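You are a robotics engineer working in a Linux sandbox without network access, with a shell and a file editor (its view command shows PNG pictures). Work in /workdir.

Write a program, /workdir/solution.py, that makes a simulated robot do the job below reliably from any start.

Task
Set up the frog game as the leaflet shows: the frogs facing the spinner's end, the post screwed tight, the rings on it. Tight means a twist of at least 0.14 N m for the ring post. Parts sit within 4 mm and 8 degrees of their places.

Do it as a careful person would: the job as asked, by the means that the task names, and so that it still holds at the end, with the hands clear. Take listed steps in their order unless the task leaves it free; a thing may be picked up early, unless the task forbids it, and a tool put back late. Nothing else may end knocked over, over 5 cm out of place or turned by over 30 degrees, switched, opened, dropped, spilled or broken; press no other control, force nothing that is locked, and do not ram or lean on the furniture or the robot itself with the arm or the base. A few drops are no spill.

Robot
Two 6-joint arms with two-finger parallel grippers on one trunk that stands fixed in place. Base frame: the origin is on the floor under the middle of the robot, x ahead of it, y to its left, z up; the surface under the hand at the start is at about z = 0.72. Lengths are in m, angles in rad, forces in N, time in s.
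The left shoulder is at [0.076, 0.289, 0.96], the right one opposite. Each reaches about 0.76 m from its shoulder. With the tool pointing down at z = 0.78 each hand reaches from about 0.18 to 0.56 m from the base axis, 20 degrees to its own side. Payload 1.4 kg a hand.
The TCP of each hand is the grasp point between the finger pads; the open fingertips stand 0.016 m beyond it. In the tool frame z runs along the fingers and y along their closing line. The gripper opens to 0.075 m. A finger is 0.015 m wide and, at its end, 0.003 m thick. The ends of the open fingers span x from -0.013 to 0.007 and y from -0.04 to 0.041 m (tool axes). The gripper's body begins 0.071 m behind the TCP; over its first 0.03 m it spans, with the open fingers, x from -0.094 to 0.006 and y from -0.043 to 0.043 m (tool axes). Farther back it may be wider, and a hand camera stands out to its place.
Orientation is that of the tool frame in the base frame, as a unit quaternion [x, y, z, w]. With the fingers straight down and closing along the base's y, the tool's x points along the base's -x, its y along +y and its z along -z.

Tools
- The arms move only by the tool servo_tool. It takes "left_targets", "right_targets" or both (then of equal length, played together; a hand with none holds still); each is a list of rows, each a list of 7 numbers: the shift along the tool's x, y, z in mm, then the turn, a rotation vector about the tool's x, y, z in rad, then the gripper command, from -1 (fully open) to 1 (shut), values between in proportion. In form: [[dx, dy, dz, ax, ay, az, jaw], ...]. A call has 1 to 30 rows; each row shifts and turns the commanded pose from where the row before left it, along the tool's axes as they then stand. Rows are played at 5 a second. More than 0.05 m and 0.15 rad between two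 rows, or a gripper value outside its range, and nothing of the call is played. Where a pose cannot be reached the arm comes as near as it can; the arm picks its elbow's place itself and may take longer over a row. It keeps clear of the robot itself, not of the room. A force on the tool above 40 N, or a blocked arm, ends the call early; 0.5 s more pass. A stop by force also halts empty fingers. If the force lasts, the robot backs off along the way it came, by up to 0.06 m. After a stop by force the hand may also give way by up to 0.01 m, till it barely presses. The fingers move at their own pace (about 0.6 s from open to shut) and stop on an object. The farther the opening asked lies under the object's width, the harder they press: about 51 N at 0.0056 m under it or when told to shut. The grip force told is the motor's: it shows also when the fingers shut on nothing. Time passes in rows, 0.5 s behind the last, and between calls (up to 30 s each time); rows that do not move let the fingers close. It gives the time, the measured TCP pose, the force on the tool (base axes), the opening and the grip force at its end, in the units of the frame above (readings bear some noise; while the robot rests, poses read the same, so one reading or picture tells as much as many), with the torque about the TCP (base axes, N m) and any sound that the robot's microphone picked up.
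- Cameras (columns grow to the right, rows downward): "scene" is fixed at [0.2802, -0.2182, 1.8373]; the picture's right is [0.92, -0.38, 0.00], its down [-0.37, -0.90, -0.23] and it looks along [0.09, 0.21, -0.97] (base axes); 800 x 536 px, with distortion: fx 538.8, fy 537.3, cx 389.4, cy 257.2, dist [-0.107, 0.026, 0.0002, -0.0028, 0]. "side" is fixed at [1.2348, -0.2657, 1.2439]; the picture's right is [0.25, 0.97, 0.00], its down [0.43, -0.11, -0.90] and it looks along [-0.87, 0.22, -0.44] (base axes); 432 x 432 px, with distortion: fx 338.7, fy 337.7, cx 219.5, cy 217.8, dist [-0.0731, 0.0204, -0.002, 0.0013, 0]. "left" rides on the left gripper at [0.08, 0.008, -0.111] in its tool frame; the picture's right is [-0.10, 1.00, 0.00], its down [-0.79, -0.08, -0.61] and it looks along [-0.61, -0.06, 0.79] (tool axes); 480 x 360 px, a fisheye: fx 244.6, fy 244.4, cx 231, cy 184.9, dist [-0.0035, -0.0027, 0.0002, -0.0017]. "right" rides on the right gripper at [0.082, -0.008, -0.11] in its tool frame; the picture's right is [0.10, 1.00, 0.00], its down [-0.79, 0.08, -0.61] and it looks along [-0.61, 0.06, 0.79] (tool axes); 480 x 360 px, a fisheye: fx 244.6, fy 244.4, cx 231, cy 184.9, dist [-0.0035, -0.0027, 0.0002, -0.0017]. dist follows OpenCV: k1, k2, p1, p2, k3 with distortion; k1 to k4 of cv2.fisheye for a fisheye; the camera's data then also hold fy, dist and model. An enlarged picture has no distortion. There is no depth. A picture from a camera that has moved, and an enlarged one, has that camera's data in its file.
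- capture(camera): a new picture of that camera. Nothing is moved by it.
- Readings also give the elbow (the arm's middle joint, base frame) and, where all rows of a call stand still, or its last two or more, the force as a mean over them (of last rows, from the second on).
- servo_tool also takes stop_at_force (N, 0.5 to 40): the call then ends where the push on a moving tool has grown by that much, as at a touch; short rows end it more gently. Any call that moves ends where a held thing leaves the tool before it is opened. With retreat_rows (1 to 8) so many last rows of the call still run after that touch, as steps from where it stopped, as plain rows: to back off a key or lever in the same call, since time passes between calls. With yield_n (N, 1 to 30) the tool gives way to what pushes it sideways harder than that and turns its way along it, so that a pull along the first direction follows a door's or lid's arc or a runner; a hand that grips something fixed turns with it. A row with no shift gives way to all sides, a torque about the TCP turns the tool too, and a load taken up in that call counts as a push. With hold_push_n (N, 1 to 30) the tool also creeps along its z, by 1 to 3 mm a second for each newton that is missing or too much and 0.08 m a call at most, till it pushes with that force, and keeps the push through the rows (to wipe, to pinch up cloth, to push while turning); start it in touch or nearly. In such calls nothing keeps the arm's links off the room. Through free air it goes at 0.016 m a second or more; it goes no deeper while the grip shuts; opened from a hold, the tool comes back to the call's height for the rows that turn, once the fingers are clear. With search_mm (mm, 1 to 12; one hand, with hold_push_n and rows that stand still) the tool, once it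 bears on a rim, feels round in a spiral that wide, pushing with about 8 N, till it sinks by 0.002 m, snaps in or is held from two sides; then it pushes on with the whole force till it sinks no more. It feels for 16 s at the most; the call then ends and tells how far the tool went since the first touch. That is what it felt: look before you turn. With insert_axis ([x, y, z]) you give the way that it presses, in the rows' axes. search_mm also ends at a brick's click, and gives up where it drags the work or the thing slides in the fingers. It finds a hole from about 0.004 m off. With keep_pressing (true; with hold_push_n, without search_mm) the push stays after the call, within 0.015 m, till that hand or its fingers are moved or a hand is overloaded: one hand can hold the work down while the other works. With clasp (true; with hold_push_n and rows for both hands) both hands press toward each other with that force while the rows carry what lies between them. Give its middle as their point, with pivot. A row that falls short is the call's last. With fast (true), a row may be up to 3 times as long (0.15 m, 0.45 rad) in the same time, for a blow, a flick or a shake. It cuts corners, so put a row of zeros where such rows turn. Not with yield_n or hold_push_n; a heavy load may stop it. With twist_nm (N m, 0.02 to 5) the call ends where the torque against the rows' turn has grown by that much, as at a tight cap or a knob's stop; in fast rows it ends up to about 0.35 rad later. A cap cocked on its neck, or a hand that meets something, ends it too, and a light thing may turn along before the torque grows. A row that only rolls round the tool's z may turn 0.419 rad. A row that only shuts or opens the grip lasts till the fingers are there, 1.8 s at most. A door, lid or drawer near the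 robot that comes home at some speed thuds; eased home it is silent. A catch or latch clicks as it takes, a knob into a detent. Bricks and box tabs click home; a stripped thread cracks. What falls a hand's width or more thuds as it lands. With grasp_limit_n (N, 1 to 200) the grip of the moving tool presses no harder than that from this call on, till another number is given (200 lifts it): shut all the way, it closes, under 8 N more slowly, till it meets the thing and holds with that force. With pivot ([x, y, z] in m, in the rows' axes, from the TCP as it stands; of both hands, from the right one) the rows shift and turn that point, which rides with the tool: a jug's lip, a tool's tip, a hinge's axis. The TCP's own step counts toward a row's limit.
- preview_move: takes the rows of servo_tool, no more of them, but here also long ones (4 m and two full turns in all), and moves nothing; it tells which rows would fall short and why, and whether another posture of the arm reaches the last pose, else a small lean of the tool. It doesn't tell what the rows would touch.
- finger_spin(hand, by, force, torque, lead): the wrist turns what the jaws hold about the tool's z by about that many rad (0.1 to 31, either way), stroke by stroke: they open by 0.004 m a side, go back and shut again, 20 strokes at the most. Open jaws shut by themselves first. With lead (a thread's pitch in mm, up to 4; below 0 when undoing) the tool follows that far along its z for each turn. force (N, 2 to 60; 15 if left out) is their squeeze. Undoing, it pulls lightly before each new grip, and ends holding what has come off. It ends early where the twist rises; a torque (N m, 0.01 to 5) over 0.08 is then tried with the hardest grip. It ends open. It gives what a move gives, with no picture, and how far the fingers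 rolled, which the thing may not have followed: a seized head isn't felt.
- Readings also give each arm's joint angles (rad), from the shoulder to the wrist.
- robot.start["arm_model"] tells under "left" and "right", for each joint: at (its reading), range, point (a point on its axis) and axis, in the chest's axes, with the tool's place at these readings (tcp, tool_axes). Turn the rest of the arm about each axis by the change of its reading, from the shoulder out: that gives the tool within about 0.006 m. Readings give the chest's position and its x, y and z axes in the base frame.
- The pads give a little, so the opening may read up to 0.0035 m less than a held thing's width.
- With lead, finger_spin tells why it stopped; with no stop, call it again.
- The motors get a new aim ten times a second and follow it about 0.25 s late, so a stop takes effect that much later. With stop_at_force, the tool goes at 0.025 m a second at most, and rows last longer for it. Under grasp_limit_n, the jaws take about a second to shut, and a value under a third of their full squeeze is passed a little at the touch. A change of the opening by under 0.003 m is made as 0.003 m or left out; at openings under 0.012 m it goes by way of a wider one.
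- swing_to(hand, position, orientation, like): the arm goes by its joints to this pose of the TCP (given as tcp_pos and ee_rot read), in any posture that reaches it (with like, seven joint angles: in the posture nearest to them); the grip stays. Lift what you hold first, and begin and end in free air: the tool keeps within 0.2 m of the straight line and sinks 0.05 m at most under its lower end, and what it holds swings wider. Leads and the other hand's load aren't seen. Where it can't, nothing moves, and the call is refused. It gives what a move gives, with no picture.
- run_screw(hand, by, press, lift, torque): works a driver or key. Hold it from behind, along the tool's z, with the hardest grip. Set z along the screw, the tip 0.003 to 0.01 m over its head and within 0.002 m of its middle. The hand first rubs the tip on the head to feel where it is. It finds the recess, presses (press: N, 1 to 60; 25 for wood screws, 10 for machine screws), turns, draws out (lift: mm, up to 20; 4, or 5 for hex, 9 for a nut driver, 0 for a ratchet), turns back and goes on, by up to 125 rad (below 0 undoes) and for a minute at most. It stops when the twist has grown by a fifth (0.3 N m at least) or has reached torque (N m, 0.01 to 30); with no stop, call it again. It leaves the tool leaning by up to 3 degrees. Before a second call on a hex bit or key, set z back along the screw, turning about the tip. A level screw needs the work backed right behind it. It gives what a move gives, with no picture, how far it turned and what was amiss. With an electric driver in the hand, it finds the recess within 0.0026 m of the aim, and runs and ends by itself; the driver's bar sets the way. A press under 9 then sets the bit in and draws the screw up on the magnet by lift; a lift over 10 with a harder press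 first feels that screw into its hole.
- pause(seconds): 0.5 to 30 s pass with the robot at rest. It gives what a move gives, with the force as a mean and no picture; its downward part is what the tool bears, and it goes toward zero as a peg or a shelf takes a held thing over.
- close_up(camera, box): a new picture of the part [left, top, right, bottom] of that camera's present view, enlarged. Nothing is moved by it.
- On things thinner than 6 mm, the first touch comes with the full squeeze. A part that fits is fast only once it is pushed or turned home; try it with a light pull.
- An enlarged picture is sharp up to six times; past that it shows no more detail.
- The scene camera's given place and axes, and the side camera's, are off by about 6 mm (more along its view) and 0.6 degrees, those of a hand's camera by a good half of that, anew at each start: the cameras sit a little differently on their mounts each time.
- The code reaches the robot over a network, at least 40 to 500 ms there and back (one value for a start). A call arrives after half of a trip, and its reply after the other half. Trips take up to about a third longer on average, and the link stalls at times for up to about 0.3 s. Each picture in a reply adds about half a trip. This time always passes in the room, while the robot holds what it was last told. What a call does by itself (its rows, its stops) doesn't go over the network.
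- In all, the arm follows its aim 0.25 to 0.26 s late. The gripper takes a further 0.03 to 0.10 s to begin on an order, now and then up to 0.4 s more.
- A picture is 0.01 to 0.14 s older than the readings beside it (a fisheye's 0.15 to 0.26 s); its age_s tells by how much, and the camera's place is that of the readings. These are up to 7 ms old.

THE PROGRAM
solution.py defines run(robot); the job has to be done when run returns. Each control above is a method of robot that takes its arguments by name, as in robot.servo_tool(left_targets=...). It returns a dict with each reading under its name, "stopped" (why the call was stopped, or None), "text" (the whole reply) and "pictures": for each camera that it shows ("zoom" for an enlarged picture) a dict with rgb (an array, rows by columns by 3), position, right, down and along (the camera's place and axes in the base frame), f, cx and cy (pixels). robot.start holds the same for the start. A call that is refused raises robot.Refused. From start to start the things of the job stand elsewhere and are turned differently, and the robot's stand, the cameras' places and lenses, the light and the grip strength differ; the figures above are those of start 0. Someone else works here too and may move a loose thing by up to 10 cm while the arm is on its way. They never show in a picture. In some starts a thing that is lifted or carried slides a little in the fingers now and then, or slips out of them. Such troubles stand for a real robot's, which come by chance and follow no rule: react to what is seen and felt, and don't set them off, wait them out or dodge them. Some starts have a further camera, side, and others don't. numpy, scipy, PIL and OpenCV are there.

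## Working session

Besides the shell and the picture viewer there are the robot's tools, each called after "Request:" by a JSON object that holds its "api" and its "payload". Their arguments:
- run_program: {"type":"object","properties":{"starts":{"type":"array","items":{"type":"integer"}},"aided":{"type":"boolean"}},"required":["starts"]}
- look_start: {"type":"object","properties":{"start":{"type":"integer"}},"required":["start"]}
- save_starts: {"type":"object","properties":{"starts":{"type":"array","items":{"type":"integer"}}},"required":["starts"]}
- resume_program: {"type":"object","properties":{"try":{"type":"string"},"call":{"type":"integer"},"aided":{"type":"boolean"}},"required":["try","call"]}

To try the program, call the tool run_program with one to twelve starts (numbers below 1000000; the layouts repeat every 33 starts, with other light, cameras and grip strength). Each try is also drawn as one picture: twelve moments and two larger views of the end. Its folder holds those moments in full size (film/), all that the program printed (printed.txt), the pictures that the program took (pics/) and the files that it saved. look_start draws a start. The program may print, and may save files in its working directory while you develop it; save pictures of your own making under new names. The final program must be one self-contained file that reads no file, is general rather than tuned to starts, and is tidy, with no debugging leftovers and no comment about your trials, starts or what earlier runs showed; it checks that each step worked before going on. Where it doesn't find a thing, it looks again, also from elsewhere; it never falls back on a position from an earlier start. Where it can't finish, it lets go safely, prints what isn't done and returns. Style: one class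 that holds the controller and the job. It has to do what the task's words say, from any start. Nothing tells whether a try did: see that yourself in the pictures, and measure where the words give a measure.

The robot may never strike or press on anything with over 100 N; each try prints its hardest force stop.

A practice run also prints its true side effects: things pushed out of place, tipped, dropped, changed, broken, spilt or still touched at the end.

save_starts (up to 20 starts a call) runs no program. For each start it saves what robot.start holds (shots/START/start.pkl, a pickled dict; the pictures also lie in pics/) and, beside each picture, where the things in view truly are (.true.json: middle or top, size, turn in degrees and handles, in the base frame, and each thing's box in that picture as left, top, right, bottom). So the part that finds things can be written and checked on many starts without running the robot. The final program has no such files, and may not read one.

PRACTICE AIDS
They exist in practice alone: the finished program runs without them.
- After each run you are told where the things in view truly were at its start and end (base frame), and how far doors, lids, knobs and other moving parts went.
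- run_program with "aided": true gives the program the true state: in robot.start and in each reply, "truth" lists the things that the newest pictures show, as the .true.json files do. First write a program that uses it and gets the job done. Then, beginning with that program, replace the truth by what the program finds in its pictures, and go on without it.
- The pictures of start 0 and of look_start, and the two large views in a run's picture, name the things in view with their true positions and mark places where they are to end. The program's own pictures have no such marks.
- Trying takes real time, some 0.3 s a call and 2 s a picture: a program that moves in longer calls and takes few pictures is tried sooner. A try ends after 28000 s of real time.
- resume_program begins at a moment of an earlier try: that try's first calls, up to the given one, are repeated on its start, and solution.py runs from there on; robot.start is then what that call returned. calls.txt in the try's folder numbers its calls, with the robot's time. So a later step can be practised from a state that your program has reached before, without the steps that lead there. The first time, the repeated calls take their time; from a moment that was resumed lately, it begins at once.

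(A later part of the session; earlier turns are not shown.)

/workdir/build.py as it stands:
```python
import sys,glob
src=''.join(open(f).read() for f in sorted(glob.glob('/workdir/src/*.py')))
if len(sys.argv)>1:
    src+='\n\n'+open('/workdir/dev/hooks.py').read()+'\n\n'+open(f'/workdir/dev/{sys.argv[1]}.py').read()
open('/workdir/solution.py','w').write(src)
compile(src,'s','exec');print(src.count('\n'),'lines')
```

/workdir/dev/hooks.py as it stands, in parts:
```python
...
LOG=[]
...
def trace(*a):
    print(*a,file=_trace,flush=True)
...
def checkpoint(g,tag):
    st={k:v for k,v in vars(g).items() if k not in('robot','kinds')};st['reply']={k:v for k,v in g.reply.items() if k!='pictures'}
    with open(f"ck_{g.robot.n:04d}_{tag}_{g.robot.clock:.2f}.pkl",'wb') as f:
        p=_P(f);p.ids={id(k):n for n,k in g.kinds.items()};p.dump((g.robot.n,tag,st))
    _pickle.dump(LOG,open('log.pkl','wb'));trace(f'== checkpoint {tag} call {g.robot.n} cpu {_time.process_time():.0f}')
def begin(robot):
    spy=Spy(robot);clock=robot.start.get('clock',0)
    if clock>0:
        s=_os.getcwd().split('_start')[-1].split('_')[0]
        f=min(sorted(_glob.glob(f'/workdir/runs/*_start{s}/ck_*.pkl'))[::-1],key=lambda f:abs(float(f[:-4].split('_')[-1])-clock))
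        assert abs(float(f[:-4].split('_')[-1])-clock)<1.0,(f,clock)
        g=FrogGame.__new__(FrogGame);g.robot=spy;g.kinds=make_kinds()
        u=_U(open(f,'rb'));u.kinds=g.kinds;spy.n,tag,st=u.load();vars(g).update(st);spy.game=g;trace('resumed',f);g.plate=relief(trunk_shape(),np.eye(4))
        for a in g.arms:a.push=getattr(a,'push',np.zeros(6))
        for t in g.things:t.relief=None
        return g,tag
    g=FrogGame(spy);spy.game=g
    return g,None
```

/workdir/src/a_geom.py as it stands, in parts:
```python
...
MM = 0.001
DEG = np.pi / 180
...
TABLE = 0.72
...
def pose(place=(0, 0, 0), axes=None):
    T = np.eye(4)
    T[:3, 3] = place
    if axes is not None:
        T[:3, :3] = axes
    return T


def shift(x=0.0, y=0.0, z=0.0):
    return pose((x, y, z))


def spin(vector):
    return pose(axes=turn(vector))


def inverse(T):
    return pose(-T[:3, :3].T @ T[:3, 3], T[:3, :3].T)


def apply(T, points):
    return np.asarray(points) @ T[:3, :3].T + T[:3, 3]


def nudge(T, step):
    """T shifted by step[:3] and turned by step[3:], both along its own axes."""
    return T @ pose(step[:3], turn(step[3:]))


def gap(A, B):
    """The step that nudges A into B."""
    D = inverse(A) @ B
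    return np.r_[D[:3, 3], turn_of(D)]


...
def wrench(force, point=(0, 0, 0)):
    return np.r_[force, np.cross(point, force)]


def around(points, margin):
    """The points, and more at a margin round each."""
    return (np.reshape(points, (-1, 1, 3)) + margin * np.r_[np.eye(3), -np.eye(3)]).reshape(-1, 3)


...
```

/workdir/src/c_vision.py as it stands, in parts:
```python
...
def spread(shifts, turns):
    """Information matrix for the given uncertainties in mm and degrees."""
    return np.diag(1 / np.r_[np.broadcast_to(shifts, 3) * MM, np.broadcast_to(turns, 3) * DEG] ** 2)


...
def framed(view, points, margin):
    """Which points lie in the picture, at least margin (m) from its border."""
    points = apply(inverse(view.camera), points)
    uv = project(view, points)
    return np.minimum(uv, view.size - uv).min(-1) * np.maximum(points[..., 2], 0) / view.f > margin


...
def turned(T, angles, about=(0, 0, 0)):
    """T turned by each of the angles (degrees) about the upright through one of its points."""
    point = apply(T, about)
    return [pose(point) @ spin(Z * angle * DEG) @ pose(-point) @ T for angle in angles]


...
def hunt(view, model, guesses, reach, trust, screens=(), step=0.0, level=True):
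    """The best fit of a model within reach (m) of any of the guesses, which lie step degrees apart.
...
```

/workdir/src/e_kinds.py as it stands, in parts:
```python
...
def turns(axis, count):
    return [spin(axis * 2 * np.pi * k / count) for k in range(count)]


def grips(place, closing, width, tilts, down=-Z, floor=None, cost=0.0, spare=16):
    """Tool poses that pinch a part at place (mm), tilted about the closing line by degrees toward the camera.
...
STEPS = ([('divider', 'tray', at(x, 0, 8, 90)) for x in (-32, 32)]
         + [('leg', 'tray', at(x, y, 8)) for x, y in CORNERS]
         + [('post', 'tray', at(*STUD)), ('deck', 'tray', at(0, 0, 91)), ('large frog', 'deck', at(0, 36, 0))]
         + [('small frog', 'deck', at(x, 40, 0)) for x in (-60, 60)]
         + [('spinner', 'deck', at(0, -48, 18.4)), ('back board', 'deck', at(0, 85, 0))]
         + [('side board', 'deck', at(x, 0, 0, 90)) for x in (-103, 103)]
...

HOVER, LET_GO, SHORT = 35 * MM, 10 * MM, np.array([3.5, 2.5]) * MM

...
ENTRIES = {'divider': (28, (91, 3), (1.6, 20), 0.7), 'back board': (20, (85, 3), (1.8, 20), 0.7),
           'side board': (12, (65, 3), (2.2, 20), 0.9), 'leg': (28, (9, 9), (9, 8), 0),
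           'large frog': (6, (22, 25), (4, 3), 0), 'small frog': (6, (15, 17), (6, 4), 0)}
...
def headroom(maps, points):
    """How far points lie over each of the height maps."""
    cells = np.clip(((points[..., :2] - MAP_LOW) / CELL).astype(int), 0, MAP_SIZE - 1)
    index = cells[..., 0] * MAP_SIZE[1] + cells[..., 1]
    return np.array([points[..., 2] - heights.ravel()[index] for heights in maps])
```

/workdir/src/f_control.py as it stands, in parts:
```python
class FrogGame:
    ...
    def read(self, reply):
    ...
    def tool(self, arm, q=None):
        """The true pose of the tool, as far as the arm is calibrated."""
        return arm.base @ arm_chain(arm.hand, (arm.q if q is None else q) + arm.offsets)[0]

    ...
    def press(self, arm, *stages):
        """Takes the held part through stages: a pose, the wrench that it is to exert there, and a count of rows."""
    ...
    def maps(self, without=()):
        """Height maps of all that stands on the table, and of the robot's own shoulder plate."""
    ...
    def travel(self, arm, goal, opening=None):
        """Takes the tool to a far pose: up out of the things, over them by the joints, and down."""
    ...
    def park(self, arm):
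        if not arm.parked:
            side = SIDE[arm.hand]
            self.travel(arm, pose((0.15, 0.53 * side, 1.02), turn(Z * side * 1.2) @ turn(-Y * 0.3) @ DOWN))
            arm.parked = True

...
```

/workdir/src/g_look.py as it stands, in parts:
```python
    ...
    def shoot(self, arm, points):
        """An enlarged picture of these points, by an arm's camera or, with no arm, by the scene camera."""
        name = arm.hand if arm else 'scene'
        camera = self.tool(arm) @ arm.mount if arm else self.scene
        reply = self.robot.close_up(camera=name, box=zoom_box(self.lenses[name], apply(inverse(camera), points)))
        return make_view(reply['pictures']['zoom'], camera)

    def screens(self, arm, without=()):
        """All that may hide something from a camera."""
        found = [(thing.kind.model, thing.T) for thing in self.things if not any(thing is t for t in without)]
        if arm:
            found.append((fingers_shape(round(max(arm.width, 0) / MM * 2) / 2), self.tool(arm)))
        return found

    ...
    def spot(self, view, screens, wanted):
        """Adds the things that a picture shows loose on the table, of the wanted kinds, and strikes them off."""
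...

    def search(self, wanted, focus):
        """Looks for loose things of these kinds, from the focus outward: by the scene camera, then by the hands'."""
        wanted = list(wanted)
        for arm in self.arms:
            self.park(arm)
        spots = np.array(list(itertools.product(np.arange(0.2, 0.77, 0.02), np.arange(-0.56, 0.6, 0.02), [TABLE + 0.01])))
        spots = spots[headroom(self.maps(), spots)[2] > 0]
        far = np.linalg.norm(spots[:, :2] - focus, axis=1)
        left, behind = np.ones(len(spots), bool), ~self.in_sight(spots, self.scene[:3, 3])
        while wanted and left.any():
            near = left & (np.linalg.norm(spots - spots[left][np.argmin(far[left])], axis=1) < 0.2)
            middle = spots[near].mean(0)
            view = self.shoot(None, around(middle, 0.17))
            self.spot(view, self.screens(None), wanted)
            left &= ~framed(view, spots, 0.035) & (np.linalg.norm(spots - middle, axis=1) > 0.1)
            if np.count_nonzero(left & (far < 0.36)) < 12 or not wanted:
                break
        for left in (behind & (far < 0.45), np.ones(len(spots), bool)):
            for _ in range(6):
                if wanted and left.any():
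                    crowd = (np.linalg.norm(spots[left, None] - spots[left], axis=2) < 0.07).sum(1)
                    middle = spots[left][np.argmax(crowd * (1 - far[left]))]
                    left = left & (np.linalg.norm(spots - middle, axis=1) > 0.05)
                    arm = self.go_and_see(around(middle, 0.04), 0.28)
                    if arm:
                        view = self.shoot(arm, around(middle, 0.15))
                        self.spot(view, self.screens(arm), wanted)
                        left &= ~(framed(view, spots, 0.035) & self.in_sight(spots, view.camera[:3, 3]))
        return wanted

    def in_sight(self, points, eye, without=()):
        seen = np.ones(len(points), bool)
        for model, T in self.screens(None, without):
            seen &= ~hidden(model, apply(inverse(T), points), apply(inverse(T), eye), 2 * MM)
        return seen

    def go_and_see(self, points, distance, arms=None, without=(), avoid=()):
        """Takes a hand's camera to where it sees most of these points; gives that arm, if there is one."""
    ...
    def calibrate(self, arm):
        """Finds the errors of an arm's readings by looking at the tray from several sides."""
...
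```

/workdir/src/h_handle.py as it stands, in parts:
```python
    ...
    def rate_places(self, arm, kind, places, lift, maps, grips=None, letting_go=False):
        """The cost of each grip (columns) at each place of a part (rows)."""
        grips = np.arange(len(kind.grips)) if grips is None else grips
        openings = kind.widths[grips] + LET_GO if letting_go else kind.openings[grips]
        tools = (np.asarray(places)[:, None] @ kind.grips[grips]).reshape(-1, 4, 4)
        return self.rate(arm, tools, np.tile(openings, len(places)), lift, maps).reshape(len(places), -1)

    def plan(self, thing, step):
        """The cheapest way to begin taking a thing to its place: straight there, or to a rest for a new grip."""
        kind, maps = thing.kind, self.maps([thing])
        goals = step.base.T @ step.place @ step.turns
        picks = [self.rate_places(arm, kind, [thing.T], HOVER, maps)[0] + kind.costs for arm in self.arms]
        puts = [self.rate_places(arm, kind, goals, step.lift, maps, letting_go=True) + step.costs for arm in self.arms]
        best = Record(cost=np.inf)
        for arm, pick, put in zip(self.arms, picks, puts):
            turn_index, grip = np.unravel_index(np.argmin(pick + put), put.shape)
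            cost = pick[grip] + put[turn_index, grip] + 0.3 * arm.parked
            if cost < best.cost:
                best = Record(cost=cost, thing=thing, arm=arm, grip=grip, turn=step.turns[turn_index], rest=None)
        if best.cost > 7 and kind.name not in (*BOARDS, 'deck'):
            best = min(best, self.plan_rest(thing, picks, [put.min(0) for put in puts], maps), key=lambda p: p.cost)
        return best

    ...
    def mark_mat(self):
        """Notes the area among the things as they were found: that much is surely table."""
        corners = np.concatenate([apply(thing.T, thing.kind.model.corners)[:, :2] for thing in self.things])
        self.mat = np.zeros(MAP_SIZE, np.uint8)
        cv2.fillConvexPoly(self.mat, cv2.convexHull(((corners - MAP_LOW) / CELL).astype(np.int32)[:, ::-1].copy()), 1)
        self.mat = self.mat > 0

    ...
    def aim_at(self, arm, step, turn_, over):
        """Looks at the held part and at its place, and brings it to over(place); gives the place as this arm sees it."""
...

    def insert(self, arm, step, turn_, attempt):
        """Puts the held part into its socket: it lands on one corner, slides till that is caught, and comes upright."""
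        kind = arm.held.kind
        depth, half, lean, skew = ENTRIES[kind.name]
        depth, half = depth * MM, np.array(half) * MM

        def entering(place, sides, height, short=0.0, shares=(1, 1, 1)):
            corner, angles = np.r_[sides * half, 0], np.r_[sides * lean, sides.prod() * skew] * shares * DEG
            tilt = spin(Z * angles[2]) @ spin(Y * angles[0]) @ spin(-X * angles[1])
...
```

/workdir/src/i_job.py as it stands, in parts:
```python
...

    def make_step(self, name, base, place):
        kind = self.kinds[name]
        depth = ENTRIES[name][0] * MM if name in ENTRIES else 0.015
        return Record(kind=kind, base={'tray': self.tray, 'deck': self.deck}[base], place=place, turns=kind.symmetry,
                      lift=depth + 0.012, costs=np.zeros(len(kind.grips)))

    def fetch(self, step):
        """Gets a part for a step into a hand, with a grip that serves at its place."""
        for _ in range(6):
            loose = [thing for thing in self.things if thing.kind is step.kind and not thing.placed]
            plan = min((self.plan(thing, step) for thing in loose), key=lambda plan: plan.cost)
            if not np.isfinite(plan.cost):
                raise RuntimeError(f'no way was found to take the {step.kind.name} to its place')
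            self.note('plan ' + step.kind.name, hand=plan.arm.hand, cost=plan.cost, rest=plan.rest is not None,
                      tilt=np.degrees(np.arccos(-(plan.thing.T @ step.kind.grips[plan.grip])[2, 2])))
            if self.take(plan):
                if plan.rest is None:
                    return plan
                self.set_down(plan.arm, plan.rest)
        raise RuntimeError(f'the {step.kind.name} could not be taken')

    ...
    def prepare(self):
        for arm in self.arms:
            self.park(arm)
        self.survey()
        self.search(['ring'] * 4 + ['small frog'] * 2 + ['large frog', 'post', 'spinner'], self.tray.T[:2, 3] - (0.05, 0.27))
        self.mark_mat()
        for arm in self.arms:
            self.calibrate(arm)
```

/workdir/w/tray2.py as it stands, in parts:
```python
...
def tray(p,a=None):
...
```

```bash
cd /workdir && python3 - <<'E'
def sub(f,a,b,n=1):
    s=open(f).read();assert s.count(a)>=1,(f,a);open(f,'w').write(s.replace(a,b) if n==0 else s.replace(a,b,n))
f='src/h_handle.py'
sub(f,"""        puts = [self.rate_places(arm, kind, goals, step.lift, maps, letting_go=True) + step.costs for arm in self.arms]
""","""        puts = np.full((2, len(goals), len(kind.grips)), np.inf)
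        for arm, put in zip(self.arms, puts):
            put[:, step.grips] = np.max([self.rate_places(arm, kind, goals @ S, step.lift, maps, step.grips, True)
                                         for S in step.sweep], axis=0)
""")
sub(f,"    def insert(",'''    def jiggle(self, arm, T, down, radius, circles, twist=0.0):
        """Bears lightly on the held part at T and stirs it in widening circles, so that it finds its seat."""
        count = 8 * circles
        stages = [(T, wrench(-down * Z), 2)]
        for k in range(1, count + 1):
            size, angle = min(1.3 * k / count, 1, 0.5 * (count - k)), k * np.pi / 4
            stir = np.r_[np.multiply(radius, (np.cos(angle), np.sin(angle))), 0, 0, 0, twist * np.sin(1.5 * angle)]
            stages.append((nudge(T, size * stir), wrench(-down * Z), 1))
        self.press(arm, *stages)

    def insert(''')
f='src/i_job.py'
s=open(f).read();i=s.index('    def make_step');j=s.index('    def fetch')
s=s[:i]+'''    def make_step(self, name, base, place):
        """A step of the leaflet. The hand needs room at each pose of its sweep, and lift over that."""
        kind = self.kinds[name]
        depth = ENTRIES[name][0] * MM if name in ENTRIES else 0.015
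        step = Record(kind=kind, base={'tray': self.tray, 'deck': self.deck}[base], place=place, turns=kind.symmetry,
                      lift=depth + 0.012, grips=np.arange(len(kind.grips)), sweep=[np.eye(4)])
        if name == 'post':
            step.grips = np.flatnonzero((kind.grips[:, 2, 2] < -0.999) & (kind.grips[:, 2, 3] > 0.05))
            step.turns, step.sweep = np.array(turns(Z, 24)[:4]), [spin(-Z * angle) for angle in np.linspace(-0.2, STROKE, 6)]
        return step

'''+s[j:]
s=s.replace('''        self.search(['ring'] * 4 + ['small frog'] * 2 + ['large frog', 'post', 'spinner'], self.tray.T[:2, 3] - (0.05, 0.27))
        self.mark_mat()
        for arm in self.arms:
            self.calibrate(arm)
''','''        focus = self.tray.T[:2, 3] - (0.05, 0.27)
        missing = self.search_scene(['ring'] * 4 + ['small frog'] * 2 + ['large frog', 'post', 'spinner'], focus)
        for arm in self.arms:
            self.calibrate(arm)
        self.search_by_hand(missing, focus)
        self.mark_mat()
''')
open(f,'w').write(s)
f='src/g_look.py'
s=open(f).read();i=s.index('    def search(');j=s.index('    def in_sight')
s=s[:i]+'''    def open_spots(self, focus):
        """Spots all over the free part of the table, and how far each is from the focus."""
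        spots = np.array(list(itertools.product(np.arange(0.2, 0.77, 0.02), np.arange(-0.56, 0.6, 0.02), [TABLE + 0.01])))
        spots = spots[headroom(self.maps(), spots)[2] > 0]
        return spots, np.linalg.norm(spots[:, :2] - focus, axis=1)

    def search_scene(self, wanted, focus):
        """Looks for loose things of these kinds by the scene camera, from the focus outward; gives those not found."""
        wanted = list(wanted)
        for arm in self.arms:
            self.park(arm)
        spots, far = self.open_spots(focus)
        left = np.ones(len(spots), bool)
        while wanted and np.count_nonzero(left & (far < 0.36)) > 8:
            middle = spots[left & (np.linalg.norm(spots - spots[left][np.argmin(far[left])], axis=1) < 0.2)].mean(0)
            view = self.shoot(None, around(middle, 0.17))
            self.spot(view, self.screens(None), wanted)
            left &= ~framed(view, spots, 0.035) & (np.linalg.norm(spots - middle, axis=1) > 0.1)
        return wanted

    def search_by_hand(self, wanted, focus):
        """The same by the hands' cameras, first where the scene camera cannot see."""
        wanted = list(wanted)
        spots, far = self.open_spots(focus)
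        for left in (~self.in_sight(spots, self.scene[:3, 3]) & (far < 0.45), np.ones(len(spots), bool)):
            for _ in range(6):
                if wanted and left.any():
                    crowd = (np.linalg.norm(spots[left, None] - spots[left], axis=2) < 0.07).sum(1)
                    middle = spots[left][np.argmax(crowd * (1 - far[left]))]
                    left = left & (np.linalg.norm(spots - middle, axis=1) > 0.05)
                    arm = self.go_and_see(around(middle, 0.04), 0.28)
                    if arm:
                        view = self.shoot(arm, around(middle, 0.15))
                        self.spot(view, self.screens(arm), wanted)
                        left &= ~(framed(view, spots, 0.035) & self.in_sight(spots, view.camera[:3, 3]))
        return wanted

'''+s[j:]
open(f,'w').write(s)
sub('src/e_kinds.py',"HOVER, LET_GO, SHORT","STROKE = 1.8\nHOVER, LET_GO, SHORT")
E
cat > dev/p12.py <<'E'
def run(robot):
    g,tag=begin(robot)
    try:
        step=g.make_step(*STEPS[6])
        if tag!='held':
            plan=g.fetch(step)
            g.held_plan=Record(turn=plan.turn,hand=plan.arm.hand)
            checkpoint(g,'held')
        plan=g.held_plan;arm=[a for a in g.arms if a.hand==plan.hand][0]
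        goal=step.base.T@step.place@plan.turn
        g.travel(arm,shift(z=0.025)@goal@inverse(arm.grip))
        goal=g.aim_at(arm,step,plan.turn,lambda p:p@shift(z=0.015))
        def rd():return gap(goal,g.tool(arm)@arm.grip)/([MM]*3+[DEG]*3)
        trace('over',rd())
        g.press(arm,(goal@shift(z=0.008),np.zeros(6),3));trace('landed',rd())
        g.jiggle(arm,goal@shift(z=0.008),1.0,0.006,3);trace('jiggled',rd())
        g.press(arm,(goal@shift(z=0.006),wrench(-2.5*Z),3));trace('pressed',rd())
        for f in (X,-X,Y,-Y):
            g.press(arm,(goal@shift(z=0.006),wrench(-2.5*Z+1.5*f),3));trace('side',f,rd())
        g.press(arm,(goal@shift(z=0.006),wrench(-2.5*Z),3));trace('pressed',rd())
        checkpoint(g,'on')
        for by in (1.5,3,6,12):
            r=g.read(g.robot.finger_spin(hand=arm.hand,by=by,force=15,lead=1.0))
            trace([l for l in r['text'].split('\n') if not l.startswith(('left','chest'))],rd())
            view=g.shoot(arm,around(apply(goal,step.kind.model.corners),0.02))
            T=g.tool(arm)@arm.grip;T=pose(np.r_[goal[:2,3],T[2,3]],goal[:3,:3])
            fit=hunt(view,step.kind.model,turned(T,np.arange(0,60,10)),0.008,spread((0.5,0.5,4),(0.5,0.5,10)),g.screens(arm,[arm.held]),10,level=False)
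            g.note('post',view,step.kind.model,fit,off=gap(goal,fit.T)/([MM]*3+[DEG]*3))
    except RuntimeError as e: print('FAILED',e);trace(_tb.format_exc())
    finally:_pickle.dump(LOG,open('log.pkl','wb'))
E
cat >> dev/hooks.py <<'E'
E
python3 - <<'E'
s=open('/workdir/dev/hooks.py').read()
s=s.replace("        for t in g.things:t.relief=None\n","        for t in g.things:t.relief=None\n        if abs(g.tray.T[2,3]-TABLE)<0.001:\n            for t in g.things:\n                if t.placed:t.T=shift(z=0.002)@t.T\n            for a in g.arms:a.base=shift(z=0.002)@a.base\n")
open('/workdir/dev/hooks.py','w').write(s)
E
python3 build.py p12; tail -3 runs/025_start0/calls.txt; ls runs/025_start0/ck*
```

```text
1803 lines
282 528.8 s servo_tool
283 529.9 s servo_tool
284 531.8 s servo_tool
runs/025_start0/ck_0086_1_173.10.pkl
runs/025_start0/ck_0103_2_201.50.pkl
runs/025_start0/ck_0175_3_331.20.pkl
runs/025_start0/ck_0200_4_380.30.pkl
runs/025_start0/ck_0251_5_476.30.pkl
runs/025_start0/ck_0284_6_531.80.pkl
```

```bash
cd /workdir && ls && cat dev/p12.py && wc -l src/*.py
```

```text
build.py
dev
old
pics
runs
shots
solution.py
src
start0
w
def run(robot):
    g,tag=begin(robot)
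    try:
        step=g.make_step(*STEPS[6])
        if tag!='held':
            plan=g.fetch(step)
            g.held_plan=Record(turn=plan.turn,hand=plan.arm.hand)
            checkpoint(g,'held')
        plan=g.held_plan;arm=[a for a in g.arms if a.hand==plan.hand][0]
        goal=step.base.T@step.place@plan.turn
        g.travel(arm,shift(z=0.025)@goal@inverse(arm.grip))
        goal=g.aim_at(arm,step,plan.turn,lambda p:p@shift(z=0.015))
        def rd():return gap(goal,g.tool(arm)@arm.grip)/([MM]*3+[DEG]*3)
        trace('over',rd())
        g.press(arm,(goal@shift(z=0.008),np.zeros(6),3));trace('landed',rd())
        g.jiggle(arm,goal@shift(z=0.008),1.0,0.006,3);trace('jiggled',rd())
        g.press(arm,(goal@shift(z=0.006),wrench(-2.5*Z),3));trace('pressed',rd())
        for f in (X,-X,Y,-Y):
            g.press(arm,(goal@shift(z=0.006),wrench(-2.5*Z+1.5*f),3));trace('side',f,rd())
        g.press(arm,(goal@shift(z=0.006),wrench(-2.5*Z),3));trace('pressed',rd())
        checkpoint(g,'on')
        for by in (1.5,3,6,12):
            r=g.read(g.robot.finger_spin(hand=arm.hand,by=by,force=15,lead=1.0))
            trace([l for l in r['text'].split('\n') if not l.startswith(('left','chest'))],rd())
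            view=g.shoot(arm,around(apply(goal,step.kind.model.corners),0.02))
            T=g.tool(arm)@arm.grip;T=pose(np.r_[goal[:2,3],T[2,3]],goal[:3,:3])
            fit=hunt(view,step.kind.model,turned(T,np.arange(0,60,10)),0.008,spread((0.5,0.5,4),(0.5,0.5,10)),g.screens(arm,[arm.held]),10,level=False)
            g.note('post',view,step.kind.model,fit,off=gap(goal,fit.T)/([MM]*3+[DEG]*3))
    except RuntimeError as e: print('FAILED',e);trace(_tb.format_exc())
    finally:_pickle.dump(LOG,open('log.pkl','wb'))
  260 src/a_geom.py
  161 src/b_parts.py
  278 src/c_vision.py
  100 src/d_arm.py
  159 src/e_kinds.py
  205 src/f_control.py
  248 src/g_look.py
  246 src/h_handle.py
   50 src/i_job.py
 1707 total
```

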